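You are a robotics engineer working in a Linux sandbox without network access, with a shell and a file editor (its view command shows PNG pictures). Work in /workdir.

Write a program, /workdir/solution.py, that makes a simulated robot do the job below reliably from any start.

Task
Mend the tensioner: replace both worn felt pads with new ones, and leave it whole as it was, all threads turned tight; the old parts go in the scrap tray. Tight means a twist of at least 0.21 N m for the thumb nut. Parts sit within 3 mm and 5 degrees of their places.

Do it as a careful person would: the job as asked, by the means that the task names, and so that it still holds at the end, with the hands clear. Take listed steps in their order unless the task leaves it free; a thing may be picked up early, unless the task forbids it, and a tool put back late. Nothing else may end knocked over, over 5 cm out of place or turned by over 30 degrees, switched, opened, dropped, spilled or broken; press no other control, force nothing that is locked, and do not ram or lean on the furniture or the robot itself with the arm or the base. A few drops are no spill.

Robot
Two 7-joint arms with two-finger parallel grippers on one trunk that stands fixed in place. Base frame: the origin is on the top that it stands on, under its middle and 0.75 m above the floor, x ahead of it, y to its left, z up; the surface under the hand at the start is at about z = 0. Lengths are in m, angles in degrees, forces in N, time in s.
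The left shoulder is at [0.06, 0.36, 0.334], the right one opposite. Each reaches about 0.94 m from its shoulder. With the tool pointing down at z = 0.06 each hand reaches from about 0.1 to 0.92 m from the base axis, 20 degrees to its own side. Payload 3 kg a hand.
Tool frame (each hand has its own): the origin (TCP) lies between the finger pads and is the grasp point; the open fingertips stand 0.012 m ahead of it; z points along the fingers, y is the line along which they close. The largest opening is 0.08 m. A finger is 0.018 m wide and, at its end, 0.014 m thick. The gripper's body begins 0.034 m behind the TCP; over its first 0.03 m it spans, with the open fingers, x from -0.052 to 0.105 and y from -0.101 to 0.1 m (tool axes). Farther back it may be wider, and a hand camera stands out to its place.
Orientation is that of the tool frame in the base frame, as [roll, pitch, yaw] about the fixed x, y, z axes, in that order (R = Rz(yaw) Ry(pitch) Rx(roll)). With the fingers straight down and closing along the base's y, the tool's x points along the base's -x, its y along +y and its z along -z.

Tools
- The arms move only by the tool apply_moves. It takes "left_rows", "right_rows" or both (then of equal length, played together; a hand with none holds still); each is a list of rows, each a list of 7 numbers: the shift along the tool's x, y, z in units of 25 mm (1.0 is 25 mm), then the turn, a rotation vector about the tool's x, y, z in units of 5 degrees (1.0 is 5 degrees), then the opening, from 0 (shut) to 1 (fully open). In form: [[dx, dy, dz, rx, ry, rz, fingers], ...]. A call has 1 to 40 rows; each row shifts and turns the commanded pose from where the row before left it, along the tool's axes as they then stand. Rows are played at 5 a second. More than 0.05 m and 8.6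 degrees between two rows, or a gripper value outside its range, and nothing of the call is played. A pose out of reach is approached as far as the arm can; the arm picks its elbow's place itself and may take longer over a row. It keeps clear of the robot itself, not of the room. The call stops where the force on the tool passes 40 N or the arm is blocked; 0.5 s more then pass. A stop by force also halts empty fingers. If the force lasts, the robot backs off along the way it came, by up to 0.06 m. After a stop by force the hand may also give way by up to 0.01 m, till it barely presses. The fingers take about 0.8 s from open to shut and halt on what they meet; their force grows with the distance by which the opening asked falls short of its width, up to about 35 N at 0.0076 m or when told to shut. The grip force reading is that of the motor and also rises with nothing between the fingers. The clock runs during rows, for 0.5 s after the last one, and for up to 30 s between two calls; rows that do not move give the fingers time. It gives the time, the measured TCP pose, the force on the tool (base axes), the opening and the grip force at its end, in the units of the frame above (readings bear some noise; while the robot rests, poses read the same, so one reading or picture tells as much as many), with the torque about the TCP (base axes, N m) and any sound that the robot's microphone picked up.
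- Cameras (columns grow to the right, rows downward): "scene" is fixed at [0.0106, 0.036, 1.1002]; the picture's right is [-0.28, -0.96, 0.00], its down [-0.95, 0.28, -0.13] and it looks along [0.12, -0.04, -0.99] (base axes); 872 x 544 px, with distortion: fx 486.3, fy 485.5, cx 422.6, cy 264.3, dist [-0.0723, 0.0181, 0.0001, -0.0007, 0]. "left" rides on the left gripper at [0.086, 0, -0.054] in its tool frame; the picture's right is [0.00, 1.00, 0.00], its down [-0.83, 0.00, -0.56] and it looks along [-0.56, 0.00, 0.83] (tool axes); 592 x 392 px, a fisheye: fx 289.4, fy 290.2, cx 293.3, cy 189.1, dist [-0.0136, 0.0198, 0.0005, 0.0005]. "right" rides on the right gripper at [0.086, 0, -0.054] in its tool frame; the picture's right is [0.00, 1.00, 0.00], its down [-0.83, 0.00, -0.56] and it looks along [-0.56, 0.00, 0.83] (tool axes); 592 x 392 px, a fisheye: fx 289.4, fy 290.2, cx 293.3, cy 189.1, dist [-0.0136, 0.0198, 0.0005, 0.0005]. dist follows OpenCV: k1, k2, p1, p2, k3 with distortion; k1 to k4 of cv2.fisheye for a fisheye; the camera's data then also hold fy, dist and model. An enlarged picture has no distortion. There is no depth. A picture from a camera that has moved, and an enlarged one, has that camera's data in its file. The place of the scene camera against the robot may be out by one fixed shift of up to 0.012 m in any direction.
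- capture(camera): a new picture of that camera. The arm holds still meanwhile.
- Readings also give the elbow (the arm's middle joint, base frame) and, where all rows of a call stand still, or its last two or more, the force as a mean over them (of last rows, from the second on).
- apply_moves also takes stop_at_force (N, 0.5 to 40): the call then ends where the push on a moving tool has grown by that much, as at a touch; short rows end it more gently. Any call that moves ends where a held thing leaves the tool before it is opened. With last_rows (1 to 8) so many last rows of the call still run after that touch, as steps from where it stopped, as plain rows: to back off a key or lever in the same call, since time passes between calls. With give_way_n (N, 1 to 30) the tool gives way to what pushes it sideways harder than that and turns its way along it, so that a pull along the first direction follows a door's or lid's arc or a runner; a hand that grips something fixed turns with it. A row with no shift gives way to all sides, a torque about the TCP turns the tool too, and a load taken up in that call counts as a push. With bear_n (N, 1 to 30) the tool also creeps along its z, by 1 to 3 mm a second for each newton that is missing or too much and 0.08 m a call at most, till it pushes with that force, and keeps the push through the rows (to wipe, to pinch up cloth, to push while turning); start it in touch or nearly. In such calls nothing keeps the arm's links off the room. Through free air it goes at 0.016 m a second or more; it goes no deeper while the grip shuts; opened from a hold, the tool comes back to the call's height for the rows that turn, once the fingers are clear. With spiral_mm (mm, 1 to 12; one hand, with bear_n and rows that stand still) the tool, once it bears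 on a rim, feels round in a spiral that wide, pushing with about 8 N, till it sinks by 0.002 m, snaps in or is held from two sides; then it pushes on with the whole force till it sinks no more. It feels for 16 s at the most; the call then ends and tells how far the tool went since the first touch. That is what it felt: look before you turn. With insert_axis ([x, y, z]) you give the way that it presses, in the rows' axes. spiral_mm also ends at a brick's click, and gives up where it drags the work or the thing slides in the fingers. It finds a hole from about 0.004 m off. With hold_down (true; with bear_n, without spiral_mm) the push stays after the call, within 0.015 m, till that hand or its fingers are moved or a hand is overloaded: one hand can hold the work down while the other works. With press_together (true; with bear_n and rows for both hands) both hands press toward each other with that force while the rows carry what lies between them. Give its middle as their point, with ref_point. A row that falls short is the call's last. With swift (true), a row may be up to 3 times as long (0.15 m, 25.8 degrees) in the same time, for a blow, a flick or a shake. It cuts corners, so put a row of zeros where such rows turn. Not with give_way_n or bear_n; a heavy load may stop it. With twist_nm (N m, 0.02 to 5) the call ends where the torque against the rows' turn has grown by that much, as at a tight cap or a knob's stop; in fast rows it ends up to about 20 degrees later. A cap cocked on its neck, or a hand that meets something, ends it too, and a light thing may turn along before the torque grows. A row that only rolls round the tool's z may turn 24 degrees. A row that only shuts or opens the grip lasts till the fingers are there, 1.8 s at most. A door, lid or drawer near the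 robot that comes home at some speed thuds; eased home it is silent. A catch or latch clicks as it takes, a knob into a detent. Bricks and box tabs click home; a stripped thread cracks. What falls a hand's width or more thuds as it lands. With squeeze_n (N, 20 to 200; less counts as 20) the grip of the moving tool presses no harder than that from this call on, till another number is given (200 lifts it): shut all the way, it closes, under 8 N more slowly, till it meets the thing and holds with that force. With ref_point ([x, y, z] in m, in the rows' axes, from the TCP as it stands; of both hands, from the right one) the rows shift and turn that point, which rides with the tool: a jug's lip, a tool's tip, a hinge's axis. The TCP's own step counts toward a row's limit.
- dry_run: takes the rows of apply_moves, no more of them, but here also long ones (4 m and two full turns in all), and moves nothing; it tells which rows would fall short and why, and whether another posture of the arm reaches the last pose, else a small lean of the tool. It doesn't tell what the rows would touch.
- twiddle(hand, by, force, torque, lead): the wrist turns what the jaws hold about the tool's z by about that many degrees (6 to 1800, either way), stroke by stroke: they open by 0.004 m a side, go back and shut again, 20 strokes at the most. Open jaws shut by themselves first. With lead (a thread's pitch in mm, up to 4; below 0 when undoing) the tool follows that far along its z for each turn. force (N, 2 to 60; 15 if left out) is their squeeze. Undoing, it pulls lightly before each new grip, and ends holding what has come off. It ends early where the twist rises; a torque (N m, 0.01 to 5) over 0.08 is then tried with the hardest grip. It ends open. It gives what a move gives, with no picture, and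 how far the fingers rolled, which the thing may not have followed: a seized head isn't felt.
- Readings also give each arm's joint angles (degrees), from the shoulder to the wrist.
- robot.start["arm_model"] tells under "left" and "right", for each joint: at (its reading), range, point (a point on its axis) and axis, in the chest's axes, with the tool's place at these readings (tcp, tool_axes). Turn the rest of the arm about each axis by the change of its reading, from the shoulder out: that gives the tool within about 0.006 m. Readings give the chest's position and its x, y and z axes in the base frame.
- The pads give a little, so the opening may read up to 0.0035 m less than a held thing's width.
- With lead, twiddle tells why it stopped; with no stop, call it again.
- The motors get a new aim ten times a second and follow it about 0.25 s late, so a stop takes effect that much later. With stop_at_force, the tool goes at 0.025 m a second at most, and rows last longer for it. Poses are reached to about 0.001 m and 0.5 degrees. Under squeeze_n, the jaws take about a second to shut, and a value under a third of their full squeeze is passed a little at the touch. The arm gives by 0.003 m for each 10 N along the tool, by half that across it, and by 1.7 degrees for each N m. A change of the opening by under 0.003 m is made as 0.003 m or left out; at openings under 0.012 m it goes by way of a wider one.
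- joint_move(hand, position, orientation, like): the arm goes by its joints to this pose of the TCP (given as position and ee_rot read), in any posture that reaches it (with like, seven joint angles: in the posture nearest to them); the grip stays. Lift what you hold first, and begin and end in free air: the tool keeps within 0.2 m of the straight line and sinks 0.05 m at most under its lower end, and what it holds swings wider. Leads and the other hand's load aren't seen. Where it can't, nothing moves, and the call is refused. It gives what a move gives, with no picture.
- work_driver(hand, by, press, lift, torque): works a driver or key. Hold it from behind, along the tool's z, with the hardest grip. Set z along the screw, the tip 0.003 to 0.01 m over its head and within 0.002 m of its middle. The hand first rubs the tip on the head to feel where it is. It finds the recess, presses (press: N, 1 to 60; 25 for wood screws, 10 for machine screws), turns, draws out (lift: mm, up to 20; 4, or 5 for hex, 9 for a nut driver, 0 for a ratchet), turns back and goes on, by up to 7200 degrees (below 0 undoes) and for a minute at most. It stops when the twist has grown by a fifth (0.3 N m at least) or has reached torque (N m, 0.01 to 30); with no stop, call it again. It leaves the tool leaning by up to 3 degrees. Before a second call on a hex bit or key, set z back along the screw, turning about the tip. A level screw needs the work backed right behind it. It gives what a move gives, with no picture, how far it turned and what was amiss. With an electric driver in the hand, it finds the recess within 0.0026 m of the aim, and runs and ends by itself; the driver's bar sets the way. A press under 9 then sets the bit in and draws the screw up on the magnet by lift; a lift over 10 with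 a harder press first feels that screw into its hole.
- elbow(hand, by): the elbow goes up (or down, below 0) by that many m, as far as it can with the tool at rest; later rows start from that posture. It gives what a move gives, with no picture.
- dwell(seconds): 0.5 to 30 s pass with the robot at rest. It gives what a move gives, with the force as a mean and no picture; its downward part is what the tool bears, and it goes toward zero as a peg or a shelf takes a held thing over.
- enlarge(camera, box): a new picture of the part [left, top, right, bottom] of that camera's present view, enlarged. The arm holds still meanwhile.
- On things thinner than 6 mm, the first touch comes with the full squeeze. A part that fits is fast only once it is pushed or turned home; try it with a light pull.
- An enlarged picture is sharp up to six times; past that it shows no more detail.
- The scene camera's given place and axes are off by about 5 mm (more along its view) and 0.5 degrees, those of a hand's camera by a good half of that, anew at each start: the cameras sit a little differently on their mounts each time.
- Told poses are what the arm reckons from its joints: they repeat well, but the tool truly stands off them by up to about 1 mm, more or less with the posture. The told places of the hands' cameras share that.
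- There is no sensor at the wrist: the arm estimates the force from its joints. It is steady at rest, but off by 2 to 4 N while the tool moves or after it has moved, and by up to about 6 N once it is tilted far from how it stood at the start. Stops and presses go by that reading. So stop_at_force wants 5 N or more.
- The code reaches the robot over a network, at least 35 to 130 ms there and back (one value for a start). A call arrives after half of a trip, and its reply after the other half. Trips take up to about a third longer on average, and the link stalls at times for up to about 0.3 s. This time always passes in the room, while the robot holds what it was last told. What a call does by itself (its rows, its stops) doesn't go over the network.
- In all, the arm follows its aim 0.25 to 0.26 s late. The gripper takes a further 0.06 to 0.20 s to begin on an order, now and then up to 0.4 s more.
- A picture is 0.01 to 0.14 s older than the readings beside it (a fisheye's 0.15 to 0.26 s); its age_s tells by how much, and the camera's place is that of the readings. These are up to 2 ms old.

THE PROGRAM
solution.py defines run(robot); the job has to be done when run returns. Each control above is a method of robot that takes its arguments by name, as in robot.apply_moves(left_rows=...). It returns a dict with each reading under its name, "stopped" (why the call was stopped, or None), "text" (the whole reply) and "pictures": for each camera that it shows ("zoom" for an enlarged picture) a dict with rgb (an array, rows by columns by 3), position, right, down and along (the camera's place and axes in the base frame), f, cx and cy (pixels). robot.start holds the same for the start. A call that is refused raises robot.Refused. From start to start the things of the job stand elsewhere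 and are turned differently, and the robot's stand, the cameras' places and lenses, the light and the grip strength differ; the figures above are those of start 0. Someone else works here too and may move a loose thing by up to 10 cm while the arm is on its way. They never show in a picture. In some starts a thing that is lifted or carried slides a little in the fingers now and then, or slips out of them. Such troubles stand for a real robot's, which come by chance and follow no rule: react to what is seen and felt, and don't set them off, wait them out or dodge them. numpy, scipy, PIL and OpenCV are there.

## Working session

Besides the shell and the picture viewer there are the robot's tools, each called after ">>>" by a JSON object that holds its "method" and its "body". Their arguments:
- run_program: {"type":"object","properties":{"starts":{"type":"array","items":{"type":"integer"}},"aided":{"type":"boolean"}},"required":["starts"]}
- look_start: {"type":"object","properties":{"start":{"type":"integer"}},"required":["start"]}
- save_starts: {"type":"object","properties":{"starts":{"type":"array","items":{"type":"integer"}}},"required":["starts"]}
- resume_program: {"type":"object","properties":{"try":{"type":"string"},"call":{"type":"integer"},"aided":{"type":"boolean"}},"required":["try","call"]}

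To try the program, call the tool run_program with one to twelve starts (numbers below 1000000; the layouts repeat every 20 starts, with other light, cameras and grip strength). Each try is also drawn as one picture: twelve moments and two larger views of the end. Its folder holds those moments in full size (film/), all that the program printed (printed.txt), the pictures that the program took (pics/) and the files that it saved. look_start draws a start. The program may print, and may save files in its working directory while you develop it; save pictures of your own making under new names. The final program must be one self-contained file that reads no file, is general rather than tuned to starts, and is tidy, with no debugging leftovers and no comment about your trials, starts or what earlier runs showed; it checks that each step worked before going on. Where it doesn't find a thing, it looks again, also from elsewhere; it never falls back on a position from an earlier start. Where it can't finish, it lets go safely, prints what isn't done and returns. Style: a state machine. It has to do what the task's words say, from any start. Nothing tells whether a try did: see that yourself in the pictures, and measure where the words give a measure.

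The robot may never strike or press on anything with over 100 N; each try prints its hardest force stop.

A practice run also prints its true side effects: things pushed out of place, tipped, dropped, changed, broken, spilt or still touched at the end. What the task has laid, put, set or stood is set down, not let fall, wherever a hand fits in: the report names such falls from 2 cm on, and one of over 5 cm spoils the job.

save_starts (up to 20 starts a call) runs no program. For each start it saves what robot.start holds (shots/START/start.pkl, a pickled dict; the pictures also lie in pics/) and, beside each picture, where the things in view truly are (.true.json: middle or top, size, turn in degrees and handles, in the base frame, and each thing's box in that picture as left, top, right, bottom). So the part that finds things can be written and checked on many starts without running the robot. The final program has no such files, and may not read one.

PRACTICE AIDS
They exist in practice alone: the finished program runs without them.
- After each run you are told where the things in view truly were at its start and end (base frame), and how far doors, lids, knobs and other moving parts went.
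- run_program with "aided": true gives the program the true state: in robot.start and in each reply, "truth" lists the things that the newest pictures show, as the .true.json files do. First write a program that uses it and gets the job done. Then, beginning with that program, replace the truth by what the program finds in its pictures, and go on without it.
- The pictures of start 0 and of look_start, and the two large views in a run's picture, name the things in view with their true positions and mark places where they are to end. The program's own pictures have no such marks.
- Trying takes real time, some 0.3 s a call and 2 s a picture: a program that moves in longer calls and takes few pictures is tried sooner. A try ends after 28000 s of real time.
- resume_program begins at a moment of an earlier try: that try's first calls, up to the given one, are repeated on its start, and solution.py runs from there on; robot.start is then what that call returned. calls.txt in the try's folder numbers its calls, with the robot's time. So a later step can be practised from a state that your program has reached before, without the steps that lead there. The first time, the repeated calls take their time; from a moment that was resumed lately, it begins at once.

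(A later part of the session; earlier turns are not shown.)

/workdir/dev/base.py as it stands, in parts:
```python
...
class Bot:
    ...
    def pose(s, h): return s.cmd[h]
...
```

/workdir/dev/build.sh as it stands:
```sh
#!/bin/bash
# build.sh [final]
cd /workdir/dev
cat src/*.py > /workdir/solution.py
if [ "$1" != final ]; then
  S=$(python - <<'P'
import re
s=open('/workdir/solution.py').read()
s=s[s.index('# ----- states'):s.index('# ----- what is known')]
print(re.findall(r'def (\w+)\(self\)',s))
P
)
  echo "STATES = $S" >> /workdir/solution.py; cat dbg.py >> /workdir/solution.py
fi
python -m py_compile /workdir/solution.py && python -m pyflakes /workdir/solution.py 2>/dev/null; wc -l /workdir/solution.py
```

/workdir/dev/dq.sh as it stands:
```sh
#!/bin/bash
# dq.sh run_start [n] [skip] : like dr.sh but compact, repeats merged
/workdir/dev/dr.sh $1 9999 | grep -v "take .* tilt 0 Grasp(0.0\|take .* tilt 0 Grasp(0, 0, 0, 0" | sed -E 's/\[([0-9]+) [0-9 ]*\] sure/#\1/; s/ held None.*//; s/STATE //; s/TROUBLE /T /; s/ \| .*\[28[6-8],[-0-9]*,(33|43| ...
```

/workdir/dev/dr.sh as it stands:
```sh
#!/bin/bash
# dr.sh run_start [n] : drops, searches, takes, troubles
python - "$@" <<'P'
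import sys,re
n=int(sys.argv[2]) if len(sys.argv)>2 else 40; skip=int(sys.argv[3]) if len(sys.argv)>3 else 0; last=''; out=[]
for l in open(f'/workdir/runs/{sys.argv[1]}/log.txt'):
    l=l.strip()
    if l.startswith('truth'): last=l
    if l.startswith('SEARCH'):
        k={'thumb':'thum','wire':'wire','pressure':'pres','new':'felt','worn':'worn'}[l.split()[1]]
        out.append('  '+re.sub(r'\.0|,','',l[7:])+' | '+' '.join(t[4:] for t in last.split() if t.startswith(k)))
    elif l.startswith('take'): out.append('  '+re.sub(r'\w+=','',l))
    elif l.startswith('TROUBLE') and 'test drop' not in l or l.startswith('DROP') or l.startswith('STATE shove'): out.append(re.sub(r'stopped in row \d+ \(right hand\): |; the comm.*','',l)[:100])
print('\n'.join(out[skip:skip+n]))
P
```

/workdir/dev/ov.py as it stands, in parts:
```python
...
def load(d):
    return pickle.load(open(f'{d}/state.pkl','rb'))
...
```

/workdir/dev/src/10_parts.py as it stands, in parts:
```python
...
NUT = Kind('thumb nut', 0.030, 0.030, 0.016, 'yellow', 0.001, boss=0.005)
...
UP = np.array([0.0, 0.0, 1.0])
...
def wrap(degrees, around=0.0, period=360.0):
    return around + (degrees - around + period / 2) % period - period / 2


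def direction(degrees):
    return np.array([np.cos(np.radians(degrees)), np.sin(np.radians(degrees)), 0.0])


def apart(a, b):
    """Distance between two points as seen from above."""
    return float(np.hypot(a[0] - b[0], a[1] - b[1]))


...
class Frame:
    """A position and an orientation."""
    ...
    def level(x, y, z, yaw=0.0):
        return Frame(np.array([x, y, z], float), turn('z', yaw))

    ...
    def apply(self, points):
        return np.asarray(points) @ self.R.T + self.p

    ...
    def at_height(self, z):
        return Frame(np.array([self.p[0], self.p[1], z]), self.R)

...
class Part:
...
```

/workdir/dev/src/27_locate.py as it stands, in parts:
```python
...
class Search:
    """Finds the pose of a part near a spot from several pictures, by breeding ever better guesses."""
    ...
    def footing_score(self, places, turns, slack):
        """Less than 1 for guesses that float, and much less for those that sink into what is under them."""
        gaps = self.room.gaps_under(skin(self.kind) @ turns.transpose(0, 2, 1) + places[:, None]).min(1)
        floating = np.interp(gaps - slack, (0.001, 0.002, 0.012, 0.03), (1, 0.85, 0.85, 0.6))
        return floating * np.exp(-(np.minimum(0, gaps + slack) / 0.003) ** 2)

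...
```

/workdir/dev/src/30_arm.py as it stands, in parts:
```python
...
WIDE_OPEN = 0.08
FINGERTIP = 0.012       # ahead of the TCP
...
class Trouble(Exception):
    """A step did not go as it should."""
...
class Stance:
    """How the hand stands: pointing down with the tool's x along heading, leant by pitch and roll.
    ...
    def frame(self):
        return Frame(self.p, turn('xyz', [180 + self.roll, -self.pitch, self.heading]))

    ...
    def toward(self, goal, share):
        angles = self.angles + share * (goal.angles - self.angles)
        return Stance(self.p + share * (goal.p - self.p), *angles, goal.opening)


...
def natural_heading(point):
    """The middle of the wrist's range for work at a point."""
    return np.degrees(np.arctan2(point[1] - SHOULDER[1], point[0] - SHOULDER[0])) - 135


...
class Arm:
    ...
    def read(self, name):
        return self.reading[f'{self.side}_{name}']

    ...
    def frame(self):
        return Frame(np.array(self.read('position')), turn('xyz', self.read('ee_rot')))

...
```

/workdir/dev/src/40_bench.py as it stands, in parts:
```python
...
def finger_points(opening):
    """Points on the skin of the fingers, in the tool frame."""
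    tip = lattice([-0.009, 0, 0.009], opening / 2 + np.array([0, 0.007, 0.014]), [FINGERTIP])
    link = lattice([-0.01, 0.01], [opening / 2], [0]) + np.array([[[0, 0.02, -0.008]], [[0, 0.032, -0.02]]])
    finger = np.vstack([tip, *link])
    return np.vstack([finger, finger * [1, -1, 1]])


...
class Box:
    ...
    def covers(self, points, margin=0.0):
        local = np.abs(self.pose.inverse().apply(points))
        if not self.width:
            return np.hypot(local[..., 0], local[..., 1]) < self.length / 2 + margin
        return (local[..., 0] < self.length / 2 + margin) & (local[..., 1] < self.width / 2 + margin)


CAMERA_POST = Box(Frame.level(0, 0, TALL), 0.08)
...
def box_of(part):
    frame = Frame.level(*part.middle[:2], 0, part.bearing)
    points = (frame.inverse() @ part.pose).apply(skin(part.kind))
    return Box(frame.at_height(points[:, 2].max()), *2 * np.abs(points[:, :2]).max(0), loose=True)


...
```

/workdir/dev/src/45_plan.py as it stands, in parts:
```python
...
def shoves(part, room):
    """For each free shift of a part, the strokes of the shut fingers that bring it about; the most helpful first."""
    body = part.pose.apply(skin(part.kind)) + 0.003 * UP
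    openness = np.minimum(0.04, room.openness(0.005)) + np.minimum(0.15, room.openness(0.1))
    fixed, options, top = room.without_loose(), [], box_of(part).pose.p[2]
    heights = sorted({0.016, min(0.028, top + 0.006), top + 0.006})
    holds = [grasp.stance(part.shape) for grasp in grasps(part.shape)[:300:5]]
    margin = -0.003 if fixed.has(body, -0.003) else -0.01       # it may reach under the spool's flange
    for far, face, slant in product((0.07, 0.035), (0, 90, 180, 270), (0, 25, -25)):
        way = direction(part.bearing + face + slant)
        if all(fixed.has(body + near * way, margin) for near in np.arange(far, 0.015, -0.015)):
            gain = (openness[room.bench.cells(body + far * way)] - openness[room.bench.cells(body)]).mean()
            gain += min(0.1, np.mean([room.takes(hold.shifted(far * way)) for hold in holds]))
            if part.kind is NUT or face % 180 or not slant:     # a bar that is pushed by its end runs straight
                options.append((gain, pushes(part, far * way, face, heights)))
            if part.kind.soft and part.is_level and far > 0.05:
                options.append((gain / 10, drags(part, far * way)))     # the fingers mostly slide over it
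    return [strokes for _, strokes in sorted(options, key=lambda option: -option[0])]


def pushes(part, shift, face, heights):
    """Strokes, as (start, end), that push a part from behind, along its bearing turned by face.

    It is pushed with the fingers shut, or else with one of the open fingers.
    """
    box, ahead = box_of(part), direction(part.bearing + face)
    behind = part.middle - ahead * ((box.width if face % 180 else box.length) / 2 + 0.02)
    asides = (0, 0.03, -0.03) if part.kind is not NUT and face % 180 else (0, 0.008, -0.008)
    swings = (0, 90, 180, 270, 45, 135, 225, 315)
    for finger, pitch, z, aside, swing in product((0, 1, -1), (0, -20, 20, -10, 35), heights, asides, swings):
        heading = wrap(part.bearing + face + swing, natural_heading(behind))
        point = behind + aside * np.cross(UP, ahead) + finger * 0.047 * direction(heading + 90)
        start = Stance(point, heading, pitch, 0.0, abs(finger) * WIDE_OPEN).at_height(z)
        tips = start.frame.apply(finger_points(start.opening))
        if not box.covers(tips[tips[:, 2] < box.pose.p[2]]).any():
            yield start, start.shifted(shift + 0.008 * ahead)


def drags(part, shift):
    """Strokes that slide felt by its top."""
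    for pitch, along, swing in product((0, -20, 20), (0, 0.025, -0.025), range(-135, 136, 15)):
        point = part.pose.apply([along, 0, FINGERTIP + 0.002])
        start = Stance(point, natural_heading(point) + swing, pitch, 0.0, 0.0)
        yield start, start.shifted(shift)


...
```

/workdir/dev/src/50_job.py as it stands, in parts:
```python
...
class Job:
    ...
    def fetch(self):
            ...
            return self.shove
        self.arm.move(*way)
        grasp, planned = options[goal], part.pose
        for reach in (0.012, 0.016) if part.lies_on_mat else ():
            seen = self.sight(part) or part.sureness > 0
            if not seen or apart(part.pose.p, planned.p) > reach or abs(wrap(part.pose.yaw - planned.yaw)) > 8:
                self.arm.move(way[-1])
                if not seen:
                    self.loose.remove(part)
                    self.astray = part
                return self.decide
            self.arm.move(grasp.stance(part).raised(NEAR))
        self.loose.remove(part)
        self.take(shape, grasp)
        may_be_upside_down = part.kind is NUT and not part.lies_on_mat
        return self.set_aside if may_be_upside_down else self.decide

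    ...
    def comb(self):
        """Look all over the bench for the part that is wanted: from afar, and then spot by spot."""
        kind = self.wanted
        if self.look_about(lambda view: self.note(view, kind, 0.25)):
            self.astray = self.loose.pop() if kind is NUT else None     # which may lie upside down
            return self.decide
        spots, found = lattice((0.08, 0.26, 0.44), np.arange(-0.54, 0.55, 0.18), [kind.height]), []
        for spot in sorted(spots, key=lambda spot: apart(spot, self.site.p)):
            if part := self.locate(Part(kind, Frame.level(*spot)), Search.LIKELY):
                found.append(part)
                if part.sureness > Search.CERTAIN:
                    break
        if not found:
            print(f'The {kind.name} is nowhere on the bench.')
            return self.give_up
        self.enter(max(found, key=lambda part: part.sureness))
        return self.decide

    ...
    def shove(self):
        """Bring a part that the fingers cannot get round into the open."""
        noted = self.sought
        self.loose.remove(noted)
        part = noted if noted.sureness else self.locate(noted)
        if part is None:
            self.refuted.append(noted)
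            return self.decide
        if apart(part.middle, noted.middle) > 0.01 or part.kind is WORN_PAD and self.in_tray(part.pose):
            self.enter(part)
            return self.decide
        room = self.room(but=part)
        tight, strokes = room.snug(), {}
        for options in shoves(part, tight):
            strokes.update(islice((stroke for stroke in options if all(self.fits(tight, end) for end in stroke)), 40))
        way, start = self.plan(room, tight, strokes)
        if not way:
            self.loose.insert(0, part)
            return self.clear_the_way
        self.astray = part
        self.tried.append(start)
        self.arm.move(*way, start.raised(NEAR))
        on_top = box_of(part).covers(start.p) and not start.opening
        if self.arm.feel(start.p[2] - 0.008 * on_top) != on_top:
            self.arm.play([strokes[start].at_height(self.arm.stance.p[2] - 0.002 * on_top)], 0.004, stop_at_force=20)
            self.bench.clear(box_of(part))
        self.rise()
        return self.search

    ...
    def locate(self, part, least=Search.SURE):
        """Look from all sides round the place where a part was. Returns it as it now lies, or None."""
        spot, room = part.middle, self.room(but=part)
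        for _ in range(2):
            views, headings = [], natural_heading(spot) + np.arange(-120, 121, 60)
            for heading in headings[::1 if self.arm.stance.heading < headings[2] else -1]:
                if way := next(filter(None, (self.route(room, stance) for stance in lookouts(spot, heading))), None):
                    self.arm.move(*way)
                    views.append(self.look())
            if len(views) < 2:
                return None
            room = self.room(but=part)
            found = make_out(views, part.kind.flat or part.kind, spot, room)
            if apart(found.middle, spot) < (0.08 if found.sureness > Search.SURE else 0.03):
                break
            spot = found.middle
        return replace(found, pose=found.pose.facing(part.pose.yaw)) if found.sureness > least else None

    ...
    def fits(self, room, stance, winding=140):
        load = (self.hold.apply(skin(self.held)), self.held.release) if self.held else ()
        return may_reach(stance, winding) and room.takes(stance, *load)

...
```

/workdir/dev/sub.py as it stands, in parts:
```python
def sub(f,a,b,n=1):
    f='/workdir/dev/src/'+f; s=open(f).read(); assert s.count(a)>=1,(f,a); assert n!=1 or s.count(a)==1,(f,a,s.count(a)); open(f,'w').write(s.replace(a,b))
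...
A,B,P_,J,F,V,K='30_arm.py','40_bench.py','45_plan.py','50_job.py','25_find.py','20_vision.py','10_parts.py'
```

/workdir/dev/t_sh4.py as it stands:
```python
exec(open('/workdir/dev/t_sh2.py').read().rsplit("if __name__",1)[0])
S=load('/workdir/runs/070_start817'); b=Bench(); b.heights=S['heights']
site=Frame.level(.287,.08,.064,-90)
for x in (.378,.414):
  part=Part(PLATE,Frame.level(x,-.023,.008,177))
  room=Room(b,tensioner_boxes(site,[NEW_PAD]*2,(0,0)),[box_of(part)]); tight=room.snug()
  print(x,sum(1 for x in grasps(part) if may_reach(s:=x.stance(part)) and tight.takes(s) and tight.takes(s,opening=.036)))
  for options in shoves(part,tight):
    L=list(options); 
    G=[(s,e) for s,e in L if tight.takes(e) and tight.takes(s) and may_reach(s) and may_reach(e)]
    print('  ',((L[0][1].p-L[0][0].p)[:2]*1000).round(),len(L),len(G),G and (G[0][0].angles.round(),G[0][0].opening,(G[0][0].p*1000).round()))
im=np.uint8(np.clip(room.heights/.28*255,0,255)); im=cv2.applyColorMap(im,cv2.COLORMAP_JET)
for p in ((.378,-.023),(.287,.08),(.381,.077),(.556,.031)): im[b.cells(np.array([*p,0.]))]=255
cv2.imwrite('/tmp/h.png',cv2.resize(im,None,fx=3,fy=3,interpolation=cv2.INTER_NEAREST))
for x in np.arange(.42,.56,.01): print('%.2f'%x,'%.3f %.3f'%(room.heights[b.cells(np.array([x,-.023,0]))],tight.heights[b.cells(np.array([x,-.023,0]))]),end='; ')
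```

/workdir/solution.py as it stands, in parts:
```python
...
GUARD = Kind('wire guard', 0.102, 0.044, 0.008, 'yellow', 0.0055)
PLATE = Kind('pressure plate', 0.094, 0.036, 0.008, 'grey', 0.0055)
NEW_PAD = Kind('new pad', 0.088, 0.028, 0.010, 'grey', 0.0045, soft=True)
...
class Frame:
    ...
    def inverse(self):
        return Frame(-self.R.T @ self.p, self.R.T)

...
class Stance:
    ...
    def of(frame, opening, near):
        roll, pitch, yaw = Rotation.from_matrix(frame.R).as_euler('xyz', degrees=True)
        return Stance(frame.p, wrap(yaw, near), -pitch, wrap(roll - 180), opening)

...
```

```bash
cd /workdir/dev; cp -r src src_v8; cd src; python - <<'E'
exec(open('../sub.py').read())
sub(J,"""        for spot in sorted(spots, key=lambda spot: apart(spot, self.site.p)):
            if part := self.locate(Part(kind, Frame.level(*spot)), Search.LIKELY):""",
"""        for spot in sorted(spots, key=lambda spot: apart(spot, self.site.p)):
            if part := self.locate(Part(kind, Frame.level(*spot)), Search.LIKELY if kind is NUT else Search.SURE):""")
sub(J,"""            spot = found.middle
""","""            spot = np.maximum(found.middle, [CAMERA_POST.length / 2, -np.inf, 0])
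""")
sub(J,"""        self.loose.remove(part)
        self.refuted.append(part)
        raise Trouble(f'the hand cannot get at the {part.kind.name}')""",
"""        self.loose.remove(part)
        if part.sureness > Search.CERTAIN:      # more pictures may show more room round it
            self.astray = part
        else:
            self.refuted.append(part)
        raise Trouble(f'the hand cannot get at the {part.kind.name}')""")
sub('27_locate.py',"(0.001, 0.002, 0.012, 0.03), (1, 0.85, 0.85, 0.6)","(0.001, 0.002, 0.015, 0.03), (1, 0.85, 0.85, 0.45)")
sub(P_,"""            if part.kind.soft and part.is_level and far > 0.05:
""","""            if part.kind is not NUT and part.is_level and far > 0.05:
""")
sub(P_,'''    """Strokes that slide felt by its top."""
    for pitch, along, swing in product((0, -20, 20), (0, 0.025, -0.025), range(-135, 136, 15)):
        point = part.pose.apply([along, 0, FINGERTIP + 0.002])
''','''    """Strokes that slide a bar by its top."""
    for pitch, along, swing in product((0, -20, 20), (0, 0.025, -0.025), range(-135, 136, 15)):
        point = part.pose.apply([along, 0, FINGERTIP + 0.002]) - shift / 8
''')
sub(P_,'''    It is pushed with the fingers shut, or else with one of the open fingers.
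    """
    box, ahead = box_of(part), direction(part.bearing + face)
    behind = part.middle - ahead * ((box.width if face % 180 else box.length) / 2 + 0.02)
    asides = (0, 0.03, -0.03) if part.kind is not NUT and face % 180 else (0, 0.008, -0.008)
    swings = (0, 90, 180, 270, 45, 135, 225, 315)
    for finger, pitch, z, aside, swing in product((0, 1, -1), (0, -20, 20, -10, 35), heights, asides, swings):
        heading = wrap(part.bearing + face + swing, natural_heading(behind))
        point = behind + aside * np.cross(UP, ahead) + finger * 0.047 * direction(heading + 90)
        start = Stance(point, heading, pitch, 0.0, abs(finger) * WIDE_OPEN).at_height(z)
        tips = start.frame.apply(finger_points(start.opening))
        if not box.covers(tips[tips[:, 2] < box.pose.p[2]]).any():
''','''    It is pushed with the fingers shut, or else with one of the open fingers, which also goes into a narrow gap.
    """
    box, ahead = box_of(part), direction(part.bearing + face)
    behind = part.middle - ahead * (box.width if face % 180 else box.length) / 2
    asides = (0, 0.03, -0.03) if part.kind is not NUT and face % 180 else (0, 0.008, -0.008)
    fingers = (0, 0.02), (1, 0.02), (-1, 0.02), (1, 0.009), (-1, 0.009)
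    swings = (0, 90, 180, 270, 45, 135, 225, 315)
    for (finger, gap), pitch, z, aside, swing in product(fingers, (0, -20, 20, -10, 35), heights, asides, swings):
        heading = wrap(part.bearing + face + swing, natural_heading(behind))
        point = behind - gap * ahead + aside * np.cross(UP, ahead) + finger * 0.047 * direction(heading + 90)
        start = Stance(point, heading, pitch, 0.0, abs(finger) * WIDE_OPEN).at_height(z)
        tips = start.frame.apply(finger_points(start.opening))
        if not box.covers(tips[tips[:, 2] < box.pose.p[2]], 0.001).any():
''')
E
cd /workdir; dev/build.sh; sed -i 's/^for x in (.378,.414):/for x,y in ((.378,-.023),(.378,-.03),(.378,-.034),(.414,-.023)):/; s/Frame.level(x,-.023,.008,177)/Frame.level(x,y,.008,177)/' dev/t_sh4.py; time python dev/t_sh4.py | cut -c1-150; cat dev/t_sh2.py | head -60; cat dev/juggle.py
```

```text
2215 /workdir/solution.py
0.378 0
   [ 26. -73.] 896 0 []
   [-17. -39.] 896 0 []
   [ -4. -78.] 896 0 []
   [ -2. -43.] 896 0 []
   [-33. -70.] 896 0 []
   [ 13. -40.] 896 0 []
   [ 26. -65.] 171 4 (array([-100.,    0.,    0.]), 0.0, array([350., -14.,  22.]))
   [-65. -26.] 171 7 (array([-134.,    0.,    0.]), 0.0, array([386., -20.,  22.]))
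   [ -4. -70.] 171 2 (array([-70.,   0.,   0.]), 0.0, array([353., -13.,  22.]))
   [-33. -62.] 171 3 (array([47.,  0.,  0.]), 0.0, array([382., -15.,  22.]))
   [43. -2.] 804 14 (array([-93.,   0.,   0.]), 0.0, array([311., -27.,  14.]))
0.378 1
   [ -2. -43.] 896 0 []
   [ 13. -40.] 896 0 []
   [ 26. -73.] 896 0 []
   [ -4. -78.] 896 0 []
   [-17. -39.] 896 0 []
   [-33. -70.] 896 0 []
   [ 26. -65.] 171 5 (array([-133.,    0.,    0.]), 0.0, array([375., -22.,  22.]))
   [-65. -26.] 171 6 (array([-134.,    0.,    0.]), 0.0, array([386., -27.,  22.]))
   [ -4. -70.] 171 4 (array([-71.,   0.,   0.]), 0.0, array([353., -20.,  22.]))
   [-33. -62.] 171 6 (array([46.,  0.,  0.]), 0.0, array([382., -22.,  22.]))
   [43. -2.] 804 26 (array([-93.,   0.,   0.]), 0.0, array([311., -26.,  14.]))
0.378 3
   [ -2. -43.] 896 0 []
   [ 13. -40.] 896 0 []
   [ 26. -73.] 896 0 []
   [-17. -39.] 896 0 []
   [ -4. -78.] 896 0 []
   [-33. -70.] 896 0 []
   [-78.   4.] 804 1 (array([-48.,  35.,   0.]), 0.08, array([399., -76.,  16.]))
   [-43.   2.] 804 3 (array([-183.,  -10.,    0.]), 0.08, array([442., -84.,  16.]))
   [ 26. -65.] 171 5 (array([-133.,    0.,    0.]), 0.0, array([375., -26.,  22.]))
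   [-65. -26.] 171 12 (array([-225.,    0.,    0.]), 0.0, array([386., -31.,  22.]))
   [ -4. -70.] 171 3 (array([-71.,   0.,   0.]), 0.0, array([353., -24.,  22.]))
   [-33. -62.] 171 5 (array([46.,  0.,  0.]), 0.0, array([382., -26.,  22.]))
   [-70.   4.] 171 12 (array([-120.,    0.,    0.]), 0.0, array([387., -34.,  22.]))
   [43. -2.] 804 25 (array([-93.,   0.,   0.]), 0.0, array([311., -30.,  14.]))
0.414 0
   [ -4. -78.] 896 0 []
   [-33. -70.] 896 0 []
   [-17. -39.] 896 0 []
   [ -2. -43.] 896 0 []
   [ 13. -40.] 896 0 []
   [-43.   2.] 804 0 []
   [ -4. -70.] 171 0 []
   [-33. -62.] 171 1 (array([46., 20.,  0.]), 0.0, array([393., -14.,  22.]))
   [-65. -26.] 171 1 (array([45., 20.,  0.]), 0.0, array([397., -18.,  22.]))
0.42 0.000 0.000; 0.43 0.000 0.000; 0.44 0.000 0.000; 0.45 0.000 0.000; 0.46 0.000 0.000; 0.47 0.000 0.000; 0.48 0.140 0.000; 0.49 0.180 0.140; 0.50 0
import time
exec(open('/workdir/dev/ov.py').read().split("if __name__")[0])
def case(run,site,stack,nuts,part,others=()):
    S=load('/workdir/runs/'+run); b=Bench(); b.heights=S['heights']
    site=Frame.level(*site,.064,-90)
    room=Room(b,tensioner_boxes(site,stack,nuts)+[box_of(o) for o in others],[box_of(part)]); tight=room.snug()
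    ok=lambda s: may_reach(s) and tight.takes(s)
    t=time.time(); shape=part.shape
    g=sum(1 for x in grasps(shape) if (s:=x.stance(shape)).opening<=.08 and ok(s) and tight.takes(s,opening=shape.kind.width))
    out=[]
    for options in shoves(part,tight):
        L=list(islice((st for st in options if all(ok(e) for e in st) and ok(st[0].raised(NEAR))),40))
        if L: out.append((len(L),((L[0][1].p-L[0][0].p)[:2]*1000).round().tolist(),round(L[0][0].p[2]*1000),L[0][0].angles.round().tolist()[:2],L[0][0].opening))
    print(run,'grasps',g,'shoves',len(out),out[:4],'%.0fs'%(time.time()-t))
def edge(kind,mid,b): 
    R=turn('xz',[90,b]); return Part(kind,Frame(np.array(mid)-R@kind.middle,R))
if __name__=='__main__':
    case('063_start743',(.287,-.02),[WORN_PAD],(0,0),edge(WORN_PAD,[.266,-.038,.026],-92))
    case('063_start750',(.287,-.02),MENDED_STACK,(1,0),Part.lying(NUT,np.array([.386,-.061,.0225]),-90))
    case('063_start758',(.287,.03),MENDED_STACK,(1,0),Part.lying(NUT,np.array([.318,-.010,.027]),105,-90))

# test mode: drop parts on purpose near the tensioner and let the program recover them
PATIENCE, MOST_STEPS = (10, 80) if STOP else (20, 200)
_decide = Job.decide
_DROPS = dict(DROPS)
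def decide(self):
    if not hasattr(self, 'rng'): self.rng = np.random.default_rng(int(abs(self.robot.start['right_position'][0]) * 1e4) + SEED)
    todo = [k for k in (NUT, GUARD, PLATE, WORN_PAD, NEW_PAD) if _DROPS.get(k.name)]
    if self.held in todo and self.holds_squarely() and not getattr(self, 'falling', False):
        _DROPS[self.held.name] -= 1; kind = self.held
        far = self.rng.uniform(0.004, 0.062); side = self.rng.choice([-1, 1]) * 0.032 * (kind is NUT) + self.rng.normal(0, 0.008)
        if self.rng.random() < 0.5: far, side = -self.rng.uniform(0.01, 0.09), self.rng.uniform(-0.09, 0.09)
        p = self.site.at_height(TRAVEL).p + [-far, side, 0]
        self.rise(); self.go(Stance(p, -90 + self.rng.normal(0, 8), opening=self.arm.stance.opening))
        _log('DROP', kind.name, _P.n, 'far %.0f side %.0f' % (far * 1000, side * 1000)); self.falling = True
        op = self.arm.stance.opening; self.arm.fingers(kind.width + 0.02); self.arm.fingers(op)
        raise Trouble('test drop')
    if self.held is None and self.astray is None and all(p.lies_on_mat for p in self.loose):
        self.falling = False
        if not todo and STOP: return None
        for part in self.loose:
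            if part.kind in todo and part.kind is not NEW_PAD or part.kind is NEW_PAD and todo == [NEW_PAD]:
                self.force_kind = part.kind; return self.fetch
    self.force_kind = None
    return _decide(self)
decide.__name__ = 'decide'
Job.decide = decide
_wanted = Job.wanted.fget
Job.wanted = property(lambda self: getattr(self, 'force_kind', None) or _wanted(self))
real	0m8.579s
user	0m8.654s
sys	0m0.112s
```

```bash
cd /workdir; dev/build.sh; grep -n "see .* wire guard" runs/070_start817/log.txt | head -8 | cut -c1-140; cat >> solution.py <<'E'

_init = Job.__init__
def __init__(self, robot):
    _init(self, robot)
    S = _pickle.load(open('/workdir/runs/070_start817/state.pkl', 'rb'))
    self.mount, self.mat, self.bench.heights = S['mount'], S['mat'], S['heights']
    self.site = Frame.level(.287, .0803, .064, -90); self.tray = Frame.level(.307, -.21, .028, -90)
    self.arm.stance = Stance.of(self.arm.frame, .08, 28)
    self.stack, self.nuts, self.half_turns = [NEW_PAD] * 2, [OFF, OFF], [-1, -1]
    self.scrap = [self.tray.inverse() @ Frame.level(.304, -.232, .014, 1), self.tray.inverse() @ Frame.level(.317, -.188, .014, 0)]
    self.loose = [Part(GUARD, Frame.level(.119, .134, .008, -90)), Part(NUT, Frame.level(.21, -.046, .016, -90)), Part(NUT, Frame.level(.195, .089, .016, -90))]
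    self.astray = Part(PLATE, Frame.level(.359, -.075, .008, 180))
    self.resume = self.make_room = self.decide
Job.__init__ = __init__
E
```

```text
2215 /workdir/solution.py
9:  see 6 wire guard (286.2 80.5 64.0|0.0 0.0 -89.7) sup 1.00 r1.67 b0.31 g134 groove1.02
10:  see 6 wire guard (286.2 80.5 64.0|0.0 0.0 -89.7) sup 1.00 r1.67 b0.31 g134 groove1.02
11:  see 6 wire guard (685.0 -414.0 64.0|0.0 0.0 -89.9) sup 0.00 r1.80 b0.61 g132 groove1.00
15:  see 9 wire guard (287.7 79.4 64.0|0.0 0.0 -89.6) sup 1.00 r1.66 b0.38 g119 groove0.96
16:  see 9 wire guard (287.7 79.4 64.0|0.0 0.0 -89.6) sup 1.00 r1.66 b0.38 g119 groove0.96
17:  see 9 wire guard (-108.7 174.2 64.0|0.0 0.0 -85.6) sup 0.31 r1.62 b0.68 g59 groove0.95
31:  see 12 wire guard (286.7 80.3 64.0|0.0 0.0 -89.7) sup 1.00 r1.67 b0.38 g117 groove0.99
32:  see 15 wire guard (286.7 80.3 64.0|0.0 0.0 -89.7) sup 0.98 r1.66 b0.30 g90 groove1.17
```

>>> {"method": "resume_program", "body": {"try": "070_start817", "call": 355, "aided": true}}

```text
start 817: the program ran to its end; ended at 1197 s after 393 calls; force stops 1, the hardest at 40 N; side effects: none; picture: runs/073_start817/film.png
truly, at the start (base frame, m): felt pad middle [0.17, 0.25, 0.005], turned 20.0 degrees; felt pad middle [0.3, 0.326, 0.005], turned -28.0 degrees; pressure plate middle [0.287, 0.08, 0.052], turned -90.0 degrees; wire guard middle [0.287, 0.08, 0.06], turned -90.0 degrees; thumb nut middle [0.287, 0.112, 0.072], turned -90.0 degrees; thumb nut middle [0.287, 0.048, 0.072], turned -90.0 degrees; worn felt pad middle [0.287, 0.08, 0.033], turned -90.0 degrees; worn felt pad middle [0.287, 0.08, 0.043], turned -90.0 degrees; scrap tray top [0.307, -0.21, 0.004], turned -90.0 degrees; leaflet middle [0.556, 0.031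, 0.133], turned -81.0 degrees; scrap tray middle [0.307, -0.21, 0.014], turned -90.0 degrees
truly, at the end (base frame, m): felt pad middle [0.287, 0.08, 0.033], turned 89.0 degrees; felt pad middle [0.287, 0.08, 0.043], turned -90.0 degrees; pressure plate middle [0.287, 0.081, 0.052], turned 90.0 degrees; wire guard middle [0.287, 0.08, 0.06], turned -90.0 degrees; thumb nut middle [0.287, 0.048, 0.072], turned 158.0 degrees; thumb nut middle [0.287, 0.112, 0.072], turned -99.0 degrees; worn felt pad middle [0.302, -0.238, 0.009], turned -2.0 degrees; worn felt pad middle [0.317, -0.194, 0.009], turned -2.0 degrees; scrap tray top [0.306, -0.216, 0.004], turned -92.0 degrees; scrap tray middle [0.306, -0.216, 0.014], turned -92.0 degrees; leaflet middle [0.556, 0.031, 0.133], turned -81.0 degrees
A thumb nut is tight, at 0.51 N m.
A thumb nut is tight, at 0.53 N m.
The tensioner is mended.
```

```bash
cd /workdir; dev/dq.sh 073_start817 40; grep -n "stop_at_force': 20\|40 N" runs/073_start817/log.txt | cut -c1-220
```

```text
  pressure plate #4 0.73 [378 -22 4] tilt 179 bearing -3 | [378,-22,4]/177.0/0
shove call 20 t586
  pressure plate #31 0.74 [364 -29 4] tilt 2 bearing -4 | [364,-28,4]/176.0/0
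shove call 47 t633
  pressure plate #57 0.70 [343 -39 4] tilt 1 bearing 175 | [343,-38,4]/175.0/0
  take pressure plate tilt 0 Grasp(-0.024, -30, 19, 0, 0, 0.016)
T fetch 86 the fingers did not shut on the pressure plate
  pressure plate #97 0.71 [342 -34 4] tilt 177 bearing -5 | [342,-34,4]/175.0/0
shove call 113 t734
  pressure plate #122 0.72 [341 -34 4] tilt 1 bearing 175 | [342,-34,4]/175.0/0
shove call 138 t777
  pressure plate #148 0.70 [341 -50 4] tilt 178 bearing -33 | [341,-50,4]/147.0/0
  take pressure plate tilt 0 Grasp(0, -15, 0, 180, 0, 0.016)
  take thumb nut tilt 0 Grasp(0, 0, 0, 255, 0, 0.016)
26:   25 t609.0 {'right_rows': 18, 'stop_at_force': 20} [322.2, -43.7, 20.3] [179.8, 0.1, -133.6] F [5.1, 3.0, 4.7] Mz 0.04 op 0.0 26.2 J [-82, -30, 144, 146, 62, 19, -41]  
52:   51 t657.0 {'right_rows': 18, 'stop_at_force': 20} [308.6, -51.7, 19.9] [179.8, 0.1, -117.8] F [4.4, 0.7, 6.9] Mz -0.08 op 0.0 29.6 J [-58, -43, 124, 146, 81, 35, -66]  
121:   116 t754.7 {'right_rows': 12, 'stop_at_force': 6.0} [361.2, -8.0, 14.0] [-180.0, 10.0, -94.8] F [-1.2, 0.6, 0.5] Mz 0.07 op 0.0798 0.1 J [29, 29, 14, 145, -16, 0, -28] : the force on the tool passed its limit at 4
147:   142 t799.3 {'right_rows': 11, 'stop_at_force': 20} [415.3, -85.0, 16.9] [-179.3, -34.9, 39.6] F [0.3, 9.4, 6.8] Mz -0.67 op 0.08 0.7 J [-37, 53, 55, 142, -149, 32, -77]  
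```

```bash
cd /workdir/dev/src; python - <<'E'
exec(open('../sub.py').read())
sub(J,"""            strokes.update(islice((stroke for stroke in options if all(self.fits(tight, end) for end in stroke)), 40))
""","""            free = ((start, end) for start, end in options
                    if all(self.fits(tight, start.toward(end, share)) for share in (0, 1, 0.5, 0.25, 0.75)))
            strokes.update(islice(free, 40))
""")
E
grep -n "def toward" -A4 30_arm.py; cd /workdir; cat dev/jg.sh; dev/jg.sh "{'thumb nut':1,'wire guard':1,'pressure plate':1,'worn pad':1,'new pad':1}" 33 False; sed -i 's/^PATIENCE, MOST_STEPS = (10, 80) if STOP else (20, 200)/PATIENCE, MOST_STEPS = 26, 240/' solution.py
```

```text
57:    def toward(self, goal, share):
58-        angles = self.angles + share * (goal.angles - self.angles)
59-        return Stance(self.p + share * (goal.p - self.p), *angles, goal.opening)
60-
61-
#!/bin/bash
# jg.sh "{'thumb nut':6}" seed stop
/workdir/dev/build.sh; echo "DROPS, SEED, STOP = $1, ${2:-0}, ${3:-True}" >> /workdir/solution.py; cat /workdir/dev/juggle.py >> /workdir/solution.py
2217 /workdir/solution.py
```

>>> {"method": "run_program", "body": {"starts": [820,821,822,823,824,825,826,827,828,829], "aided": true}}

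```text
start 820: the program ran to its end; ended at 750 s after 538 calls; force stops 0; side effects: none; picture: runs/074_start820/film.png
truly, at the start (base frame, m): felt pad middle [0.059, 0.227, 0.005], turned -160.0 degrees; felt pad middle [0.285, 0.264, 0.005], turned -146.0 degrees; wire guard middle [0.287, 0.08, 0.06], turned -90.0 degrees; thumb nut middle [0.287, 0.112, 0.072], turned -90.0 degrees; thumb nut middle [0.287, 0.048, 0.072], turned -90.0 degrees; worn felt pad middle [0.287, 0.08, 0.033], turned -90.0 degrees; worn felt pad middle [0.287, 0.08, 0.043], turned -90.0 degrees; scrap tray top [0.307, -0.21, 0.004], turned -90.0 degrees; leaflet middle [0.542, 0.116, 0.133], turned -90.0 degrees
truly, at the end (base frame, m): felt pad middle [0.059, 0.227, 0.005], turned -160.0 degrees; felt pad middle [0.284, 0.255, 0.005], turned 180.0 degrees; pressure plate middle [0.45, -0.254, 0.004], turned -90.0 degrees; wire guard middle [0.136, 0.03, 0.004], turned 0.0 degrees; thumb nut middle [0.21, -0.044, 0.008], turned 77.0 degrees; thumb nut middle [0.176, 0.121, 0.008], turned 75.0 degrees; worn felt pad middle [0.307, 0.087, 0.054], turned -52.0 degrees; worn felt pad middle [0.318, -0.186, 0.009], turned 0.0 degrees; scrap tray top [0.307, -0.21, 0.004], turned -90.0 degrees; leaflet middle [0.542, 0.116, 0.133], turned -90.0 degrees; scrap tray middle [0.307, -0.21, 0.014], turned -90.0 degrees
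Not finished. On the studs: nothing; thumb nuts: off and off; worn pads in the tray: 1 of 2.

start 821: the program ran to its end; ended at 1351 s after 927 calls; force stops 1, the hardest at 40 N; side effects: none; picture: runs/074_start821/film.png
truly, at the start (base frame, m): felt pad middle [0.374, 0.242, 0.005], turned 108.0 degrees; pressure plate middle [0.287, -0.02, 0.052], turned -90.0 degrees; wire guard middle [0.287, -0.02, 0.06], turned -90.0 degrees; thumb nut middle [0.287, 0.012, 0.072], turned -90.0 degrees; thumb nut middle [0.287, -0.052, 0.072], turned -90.0 degrees; worn felt pad middle [0.287, -0.02, 0.033], turned -90.0 degrees; worn felt pad middle [0.287, -0.02, 0.043], turned -90.0 degrees; scrap tray top [0.307, -0.31, 0.004], turned -90.0 degrees; leaflet middle [0.566, 0.032, 0.133], turned -87.0 degrees; stock carton middle [0.647, -0.54, 0.05], turned -87.0 degrees; scrap tray middle [0.307, -0.31, 0.014], turned -90.0 degrees
truly, at the end (base frame, m): felt pad middle [0.287, -0.02, 0.043], turned 90.0 degrees; felt pad middle [0.287, -0.019, 0.033], turned -90.0 degrees; pressure plate middle [0.287, -0.019, 0.052], turned -90.0 degrees; wire guard middle [0.286, -0.021, 0.06], turned -90.0 degrees; thumb nut middle [0.287, -0.052, 0.072], turned -112.0 degrees; thumb nut middle [0.287, 0.012, 0.072], turned -26.0 degrees; worn felt pad middle [0.315, -0.33, 0.009], turned -180.0 degrees; worn felt pad middle [0.307, -0.286, 0.009], turned -1.0 degrees; scrap tray top [0.307, -0.31, 0.004], turned -90.0 degrees; scrap tray middle [0.307, -0.31, 0.014], turned -90.0 degrees; leaflet middle [0.566, 0.032, 0.133], turned -87.0 degrees
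A thumb nut is tight, at 0.48 N m.
A thumb nut is tight, at 0.47 N m.
The tensioner is mended.

start 822: the program ran to its end; ended at 1398 s after 906 calls; force stops 0; side effects: none; picture: runs/074_start822/film.png
truly, at the start (base frame, m): felt pad middle [0.188, 0.248, 0.005], turned -31.0 degrees; felt pad middle [0.382, 0.24, 0.005], turned 130.0 degrees; pressure plate middle [0.287, 0.08, 0.052], turned -90.0 degrees; wire guard middle [0.287, 0.08, 0.06], turned -90.0 degrees; thumb nut middle [0.287, 0.112, 0.072], turned -90.0 degrees; thumb nut middle [0.287, 0.048, 0.072], turned -90.0 degrees; worn felt pad middle [0.287, 0.08, 0.033], turned -90.0 degrees; worn felt pad middle [0.287, 0.08, 0.043], turned -90.0 degrees; scrap tray top [0.307, -0.21, 0.004], turned -90.0 degrees; leaflet middle [0.54, 0.002, 0.133], turned -88.0 degrees; scrap tray middle [0.307, -0.21, 0.014], turned -90.0 degrees; stock carton middle [0.647, -0.44, 0.05], turned -87.0 degrees
truly, at the end (base frame, m): felt pad middle [0.286, 0.08, 0.033], turned -90.0 degrees; felt pad middle [0.287, 0.08, 0.043], turned -90.0 degrees; pressure plate middle [0.286, 0.079, 0.052], turned -90.0 degrees; wire guard middle [0.286, 0.08, 0.06], turned -90.0 degrees; thumb nut middle [0.287, 0.048, 0.072], turned -101.0 degrees; thumb nut middle [0.287, 0.112, 0.072], turned -21.0 degrees; worn felt pad middle [0.307, -0.231, 0.009], turned 0.0 degrees; worn felt pad middle [0.319, -0.188, 0.009], turned 0.0 degrees; scrap tray top [0.307, -0.21, 0.004], turned -90.0 degrees; scrap tray middle [0.307, -0.21, 0.014], turned -90.0 degrees; leaflet middle [0.54, 0.002, 0.133], turned -88.0 degrees
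A thumb nut is tight, at 0.37 N m.
A thumb nut is tight, at 0.45 N m.
The tensioner is mended.

start 823: the program ran to its end; ended at 1436 s after 913 calls; force stops 1, the hardest at 40 N; side effects: none; picture: runs/074_start823/film.png
truly, at the start (base frame, m): felt pad middle [0.119, 0.167, 0.005], turned -85.0 degrees; felt pad middle [0.403, 0.153, 0.005], turned -73.0 degrees; pressure plate middle [0.287, -0.02, 0.052], turned -90.0 degrees; wire guard middle [0.287, -0.02, 0.06], turned -90.0 degrees; thumb nut middle [0.287, 0.012, 0.072], turned -90.0 degrees; thumb nut middle [0.287, -0.052, 0.072], turned -90.0 degrees; worn felt pad middle [0.287, -0.02, 0.033], turned -90.0 degrees; worn felt pad middle [0.287, -0.02, 0.043], turned -90.0 degrees; scrap tray top [0.307, -0.31, 0.004], turned -90.0 degrees; leaflet middle [0.589, -0.108, 0.133], turned -80.0 degrees; scrap tray middle [0.307, -0.31, 0.014], turned -90.0 degrees; stock carton middle [0.647, -0.54, 0.05], turned -87.0 degrees
truly, at the end (base frame, m): felt pad middle [0.287, -0.02, 0.033], turned -90.0 degrees; wire guard middle [0.288, -0.021, 0.06], turned -90.0 degrees; thumb nut middle [0.287, -0.052, 0.072], turned -107.0 degrees; thumb nut middle [0.287, 0.012, 0.072], turned -22.0 degrees; worn felt pad middle [0.314, -0.332, 0.019], turned -1.0 degrees; worn felt pad middle [0.317, -0.298, 0.009], turned -90.0 degrees; scrap tray top [0.307, -0.31, 0.004], turned -90.0 degrees; leaflet middle [0.589, -0.108, 0.133], turned -80.0 degrees; scrap tray middle [0.307, -0.31, 0.014], turned -90.0 degrees
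A thumb nut is tight, at 0.46 N m.
A thumb nut is tight, at 0.35 N m.
The tensioner is mended.

start 824: the program ran to its end; ended at 971 s after 651 calls; force stops 1, the hardest at 43 N; side effects: none; picture: runs/074_start824/film.png
truly, at the start (base frame, m): felt pad middle [0.093, 0.159, 0.005], turned -30.0 degrees; felt pad middle [0.304, 0.292, 0.005], turned -30.0 degrees; pressure plate middle [0.237, 0.13, 0.052], turned -90.0 degrees; wire guard middle [0.237, 0.13, 0.06], turned -90.0 degrees; thumb nut middle [0.237, 0.162, 0.072], turned -90.0 degrees; thumb nut middle [0.237, 0.098, 0.072], turned -90.0 degrees; worn felt pad middle [0.237, 0.13, 0.033], turned -90.0 degrees; worn felt pad middle [0.237, 0.13, 0.043], turned -90.0 degrees; scrap tray top [0.257, -0.16, 0.004], turned -90.0 degrees; leaflet middle [0.533, 0.029, 0.133], turned -84.0 degrees; scrap tray middle [0.257, -0.16, 0.014], turned -90.0 degrees
truly, at the end (base frame, m): felt pad middle [0.161, 0.11, 0.013], turned -114.0 degrees; felt pad middle [0.304, 0.292, 0.005], turned -30.0 degrees; pressure plate middle [0.179, 0.095, 0.004], turned -90.0 degrees; wire guard middle [0.3, -0.014, 0.004], turned -90.0 degrees; thumb nut middle [0.21, -0.015, 0.008], turned 168.0 degrees; thumb nut middle [0.149, 0.161, 0.008], turned 175.0 degrees; worn felt pad middle [0.237, 0.131, 0.033], turned -91.0 degrees; worn felt pad middle [0.136, 0.002, 0.005], turned 0.0 degrees; scrap tray middle [0.257, -0.16, 0.014], turned -90.0 degrees; leaflet middle [0.533, 0.029, 0.133], turned -84.0 degrees
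Not finished. On the studs: worn pad; thumb nuts: off and off; worn pads in the tray: 0 of 2.

start 825: the program ran to its end; ended at 1036 s after 688 calls; force stops 0; side effects: none; picture: runs/074_start825/film.png
truly, at the start (base frame, m): felt pad middle [0.12, 0.102, 0.005], turned 104.0 degrees; felt pad middle [0.292, 0.202, 0.005], turned 26.0 degrees; pressure plate middle [0.287, 0.03, 0.052], turned -90.0 degrees; wire guard middle [0.287, 0.03, 0.06], turned -90.0 degrees; thumb nut middle [0.287, 0.062, 0.072], turned -90.0 degrees; thumb nut middle [0.287, -0.002, 0.072], turned -90.0 degrees; worn felt pad middle [0.287, 0.03, 0.033], turned -90.0 degrees; worn felt pad middle [0.287, 0.03, 0.043], turned -90.0 degrees; scrap tray top [0.307, -0.26, 0.004], turned -90.0 degrees; leaflet middle [0.537, -0.101, 0.133], turned -103.0 degrees; scrap tray middle [0.307, -0.26, 0.014], turned -90.0 degrees; stock carton middle [0.647, -0.49, 0.05], turned -87.0 degrees
truly, at the end (base frame, m): felt pad middle [0.287, 0.029, 0.033], turned 90.0 degrees; felt pad middle [0.287, 0.031, 0.043], turned 90.0 degrees; wire guard middle [0.286, 0.029, 0.06], turned -90.0 degrees; thumb nut middle [0.287, -0.002, 0.072], turned -107.0 degrees; thumb nut middle [0.287, 0.062, 0.072], turned 1.0 degrees; worn felt pad middle [0.319, -0.238, 0.017], turned -180.0 degrees; worn felt pad middle [0.295, -0.265, 0.009], turned -89.0 degrees; scrap tray top [0.307, -0.26, 0.004], turned -90.0 degrees; leaflet middle [0.537, -0.101, 0.133], turned -103.0 degrees; scrap tray middle [0.307, -0.26, 0.014], turned -90.0 degrees
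A thumb nut is tight, at 0.53 N m.
A thumb nut is tight, at 0.45 N m.
The tensioner is mended.

start 826: the program ran to its end; ended at 1402 s after 952 calls; force stops 1, the hardest at 40 N; side effects: none; picture: runs/074_start826/film.png
truly, at the start (base frame, m): felt pad middle [0.383, 0.369, 0.005], turned -66.0 degrees; felt pad middle [0.163, 0.22, 0.005], turned 10.0 degrees; pressure plate middle [0.287, 0.18, 0.052], turned -90.0 degrees; wire guard middle [0.287, 0.18, 0.06], turned -90.0 degrees; thumb nut middle [0.287, 0.212, 0.072], turned -90.0 degrees; thumb nut middle [0.287, 0.148, 0.072], turned -90.0 degrees; worn felt pad middle [0.287, 0.18, 0.033], turned -90.0 degrees; worn felt pad middle [0.287, 0.18, 0.043], turned -90.0 degrees; scrap tray top [0.307, -0.11, 0.004], turned -90.0 degrees; leaflet middle [0.56, 0.287, 0.133], turned -91.0 degrees; scrap tray middle [0.307, -0.11, 0.014], turned -90.0 degrees
truly, at the end (base frame, m): felt pad middle [0.287, 0.18, 0.033], turned 90.0 degrees; felt pad middle [0.287, 0.181, 0.043], turned 90.0 degrees; pressure plate middle [0.287, 0.181, 0.052], turned -90.0 degrees; wire guard middle [0.287, 0.18, 0.06], turned -90.0 degrees; thumb nut middle [0.287, 0.148, 0.072], turned -111.0 degrees; thumb nut middle [0.287, 0.212, 0.072], turned 106.0 degrees; worn felt pad middle [0.33, -0.109, 0.018], turned -90.0 degrees; worn felt pad middle [0.307, -0.088, 0.009], turned 0.0 degrees; scrap tray top [0.307, -0.11, 0.004], turned -90.0 degrees; scrap tray middle [0.307, -0.11, 0.014], turned -90.0 degrees; stock carton middle [0.647, -0.34, 0.05], turned -87.0 degrees
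A thumb nut is tight, at 0.44 N m.
A thumb nut is tight, at 0.33 N m.
The tensioner is mended.

start 827: the program ran to its end; ended at 1455 s after 1040 calls; force stops 0; side effects: none; picture: runs/074_start827/film.png
truly, at the start (base frame, m): felt pad middle [0.122, 0.163, 0.005], turned 136.0 degrees; felt pad middle [0.304, 0.252, 0.005], turned -143.0 degrees; wire guard middle [0.237, 0.08, 0.06], turned -90.0 degrees; thumb nut middle [0.237, 0.112, 0.072], turned -90.0 degrees; thumb nut middle [0.237, 0.048, 0.072], turned -90.0 degrees; scrap tray top [0.257, -0.21, 0.004], turned -90.0 degrees; leaflet middle [0.499, 0.137, 0.133], turned -91.0 degrees; stock carton middle [0.597, -0.44, 0.05], turned -87.0 degrees
truly, at the end (base frame, m): felt pad middle [0.238, 0.081, 0.033], turned 90.0 degrees; felt pad middle [0.237, 0.081, 0.043], turned -90.0 degrees; wire guard middle [0.236, 0.08, 0.06], turned -90.0 degrees; thumb nut middle [0.237, 0.048, 0.072], turned -107.0 degrees; thumb nut middle [0.237, 0.112, 0.072], turned 134.0 degrees; worn felt pad middle [0.25, -0.233, 0.009], turned 180.0 degrees; worn felt pad middle [0.268, -0.186, 0.009], turned 0.0 degrees; scrap tray top [0.257, -0.21, 0.004], turned -90.0 degrees; scrap tray middle [0.257, -0.21, 0.014], turned -90.0 degrees
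A thumb nut is tight, at 0.49 N m.
A thumb nut is tight, at 0.42 N m.
The tensioner is mended.

start 828: the program ran to its end; ended at 1256 s after 883 calls; force stops 1, the hardest at 40 N; side effects: none; picture: runs/074_start828/film.png
truly, at the start (base frame, m): felt pad middle [0.361, 0.269, 0.005], turned 64.0 degrees; felt pad middle [0.152, 0.062, 0.005], turned -168.0 degrees; pressure plate middle [0.287, 0.08, 0.052], turned -90.0 degrees; wire guard middle [0.287, 0.08, 0.06], turned -90.0 degrees; thumb nut middle [0.287, 0.112, 0.072], turned -90.0 degrees; thumb nut middle [0.287, 0.048, 0.072], turned -90.0 degrees; worn felt pad middle [0.287, 0.08, 0.033], turned -90.0 degrees; worn felt pad middle [0.287, 0.08, 0.043], turned -90.0 degrees; scrap tray top [0.307, -0.21, 0.004], turned -90.0 degrees; leaflet middle [0.612, 0.175, 0.133], turned -85.0 degrees; scrap tray middle [0.307, -0.21, 0.014], turned -90.0 degrees; stock carton middle [0.647, -0.44, 0.05], turned -87.0 degrees
truly, at the end (base frame, m): felt pad middle [0.287, 0.08, 0.043], turned 90.0 degrees; felt pad middle [0.287, 0.08, 0.033], turned 90.0 degrees; pressure plate middle [0.287, 0.08, 0.052], turned -90.0 degrees; wire guard middle [0.287, 0.081, 0.06], turned -90.0 degrees; thumb nut middle [0.287, 0.048, 0.072], turned -111.0 degrees; thumb nut middle [0.287, 0.112, 0.072], turned -118.0 degrees; worn felt pad middle [0.318, -0.235, 0.009], turned -180.0 degrees; worn felt pad middle [0.307, -0.186, 0.009], turned 0.0 degrees; scrap tray top [0.307, -0.21, 0.004], turned -90.0 degrees; scrap tray middle [0.307, -0.21, 0.014], turned -90.0 degrees
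A thumb nut is tight, at 0.54 N m.
A thumb nut is tight, at 0.49 N m.
The tensioner is mended.

start 829: the program ran to its end; ended at 1366 s after 945 calls; force stops 0; side effects: none; picture: runs/074_start829/film.png
truly, at the start (base frame, m): felt pad middle [0.358, 0.208, 0.005], turned 172.0 degrees; felt pad middle [0.152, 0.034, 0.005], turned -11.0 degrees; wire guard middle [0.287, 0.03, 0.06], turned -90.0 degrees; thumb nut middle [0.287, 0.062, 0.072], turned -90.0 degrees; thumb nut middle [0.287, -0.002, 0.072], turned -90.0 degrees; worn felt pad middle [0.287, 0.03, 0.033], turned -90.0 degrees; worn felt pad middle [0.287, 0.03, 0.043], turned -90.0 degrees; scrap tray top [0.307, -0.26, 0.004], turned -90.0 degrees; leaflet middle [0.588, -0.033, 0.133], turned -80.0 degrees; stock carton middle [0.647, -0.49, 0.05], turned -87.0 degrees
truly, at the end (base frame, m): felt pad middle [0.287, 0.031, 0.043], turned -90.0 degrees; felt pad middle [0.287, 0.029, 0.033], turned -90.0 degrees; wire guard middle [0.287, 0.029, 0.06], turned -90.0 degrees; thumb nut middle [0.287, -0.002, 0.072], turned -112.0 degrees; thumb nut middle [0.287, 0.062, 0.072], turned -116.0 degrees; worn felt pad middle [0.317, -0.282, 0.009], turned 0.0 degrees; worn felt pad middle [0.312, -0.209, 0.009], turned -177.0 degrees; scrap tray top [0.307, -0.26, 0.004], turned -90.0 degrees; scrap tray middle [0.307, -0.26, 0.014], turned -90.0 degrees; leaflet middle [0.588, -0.033, 0.133], turned -80.0 degrees
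A thumb nut is tight, at 0.35 N m.
A thumb nut is tight, at 0.47 N m.
The tensioner is mended.
```

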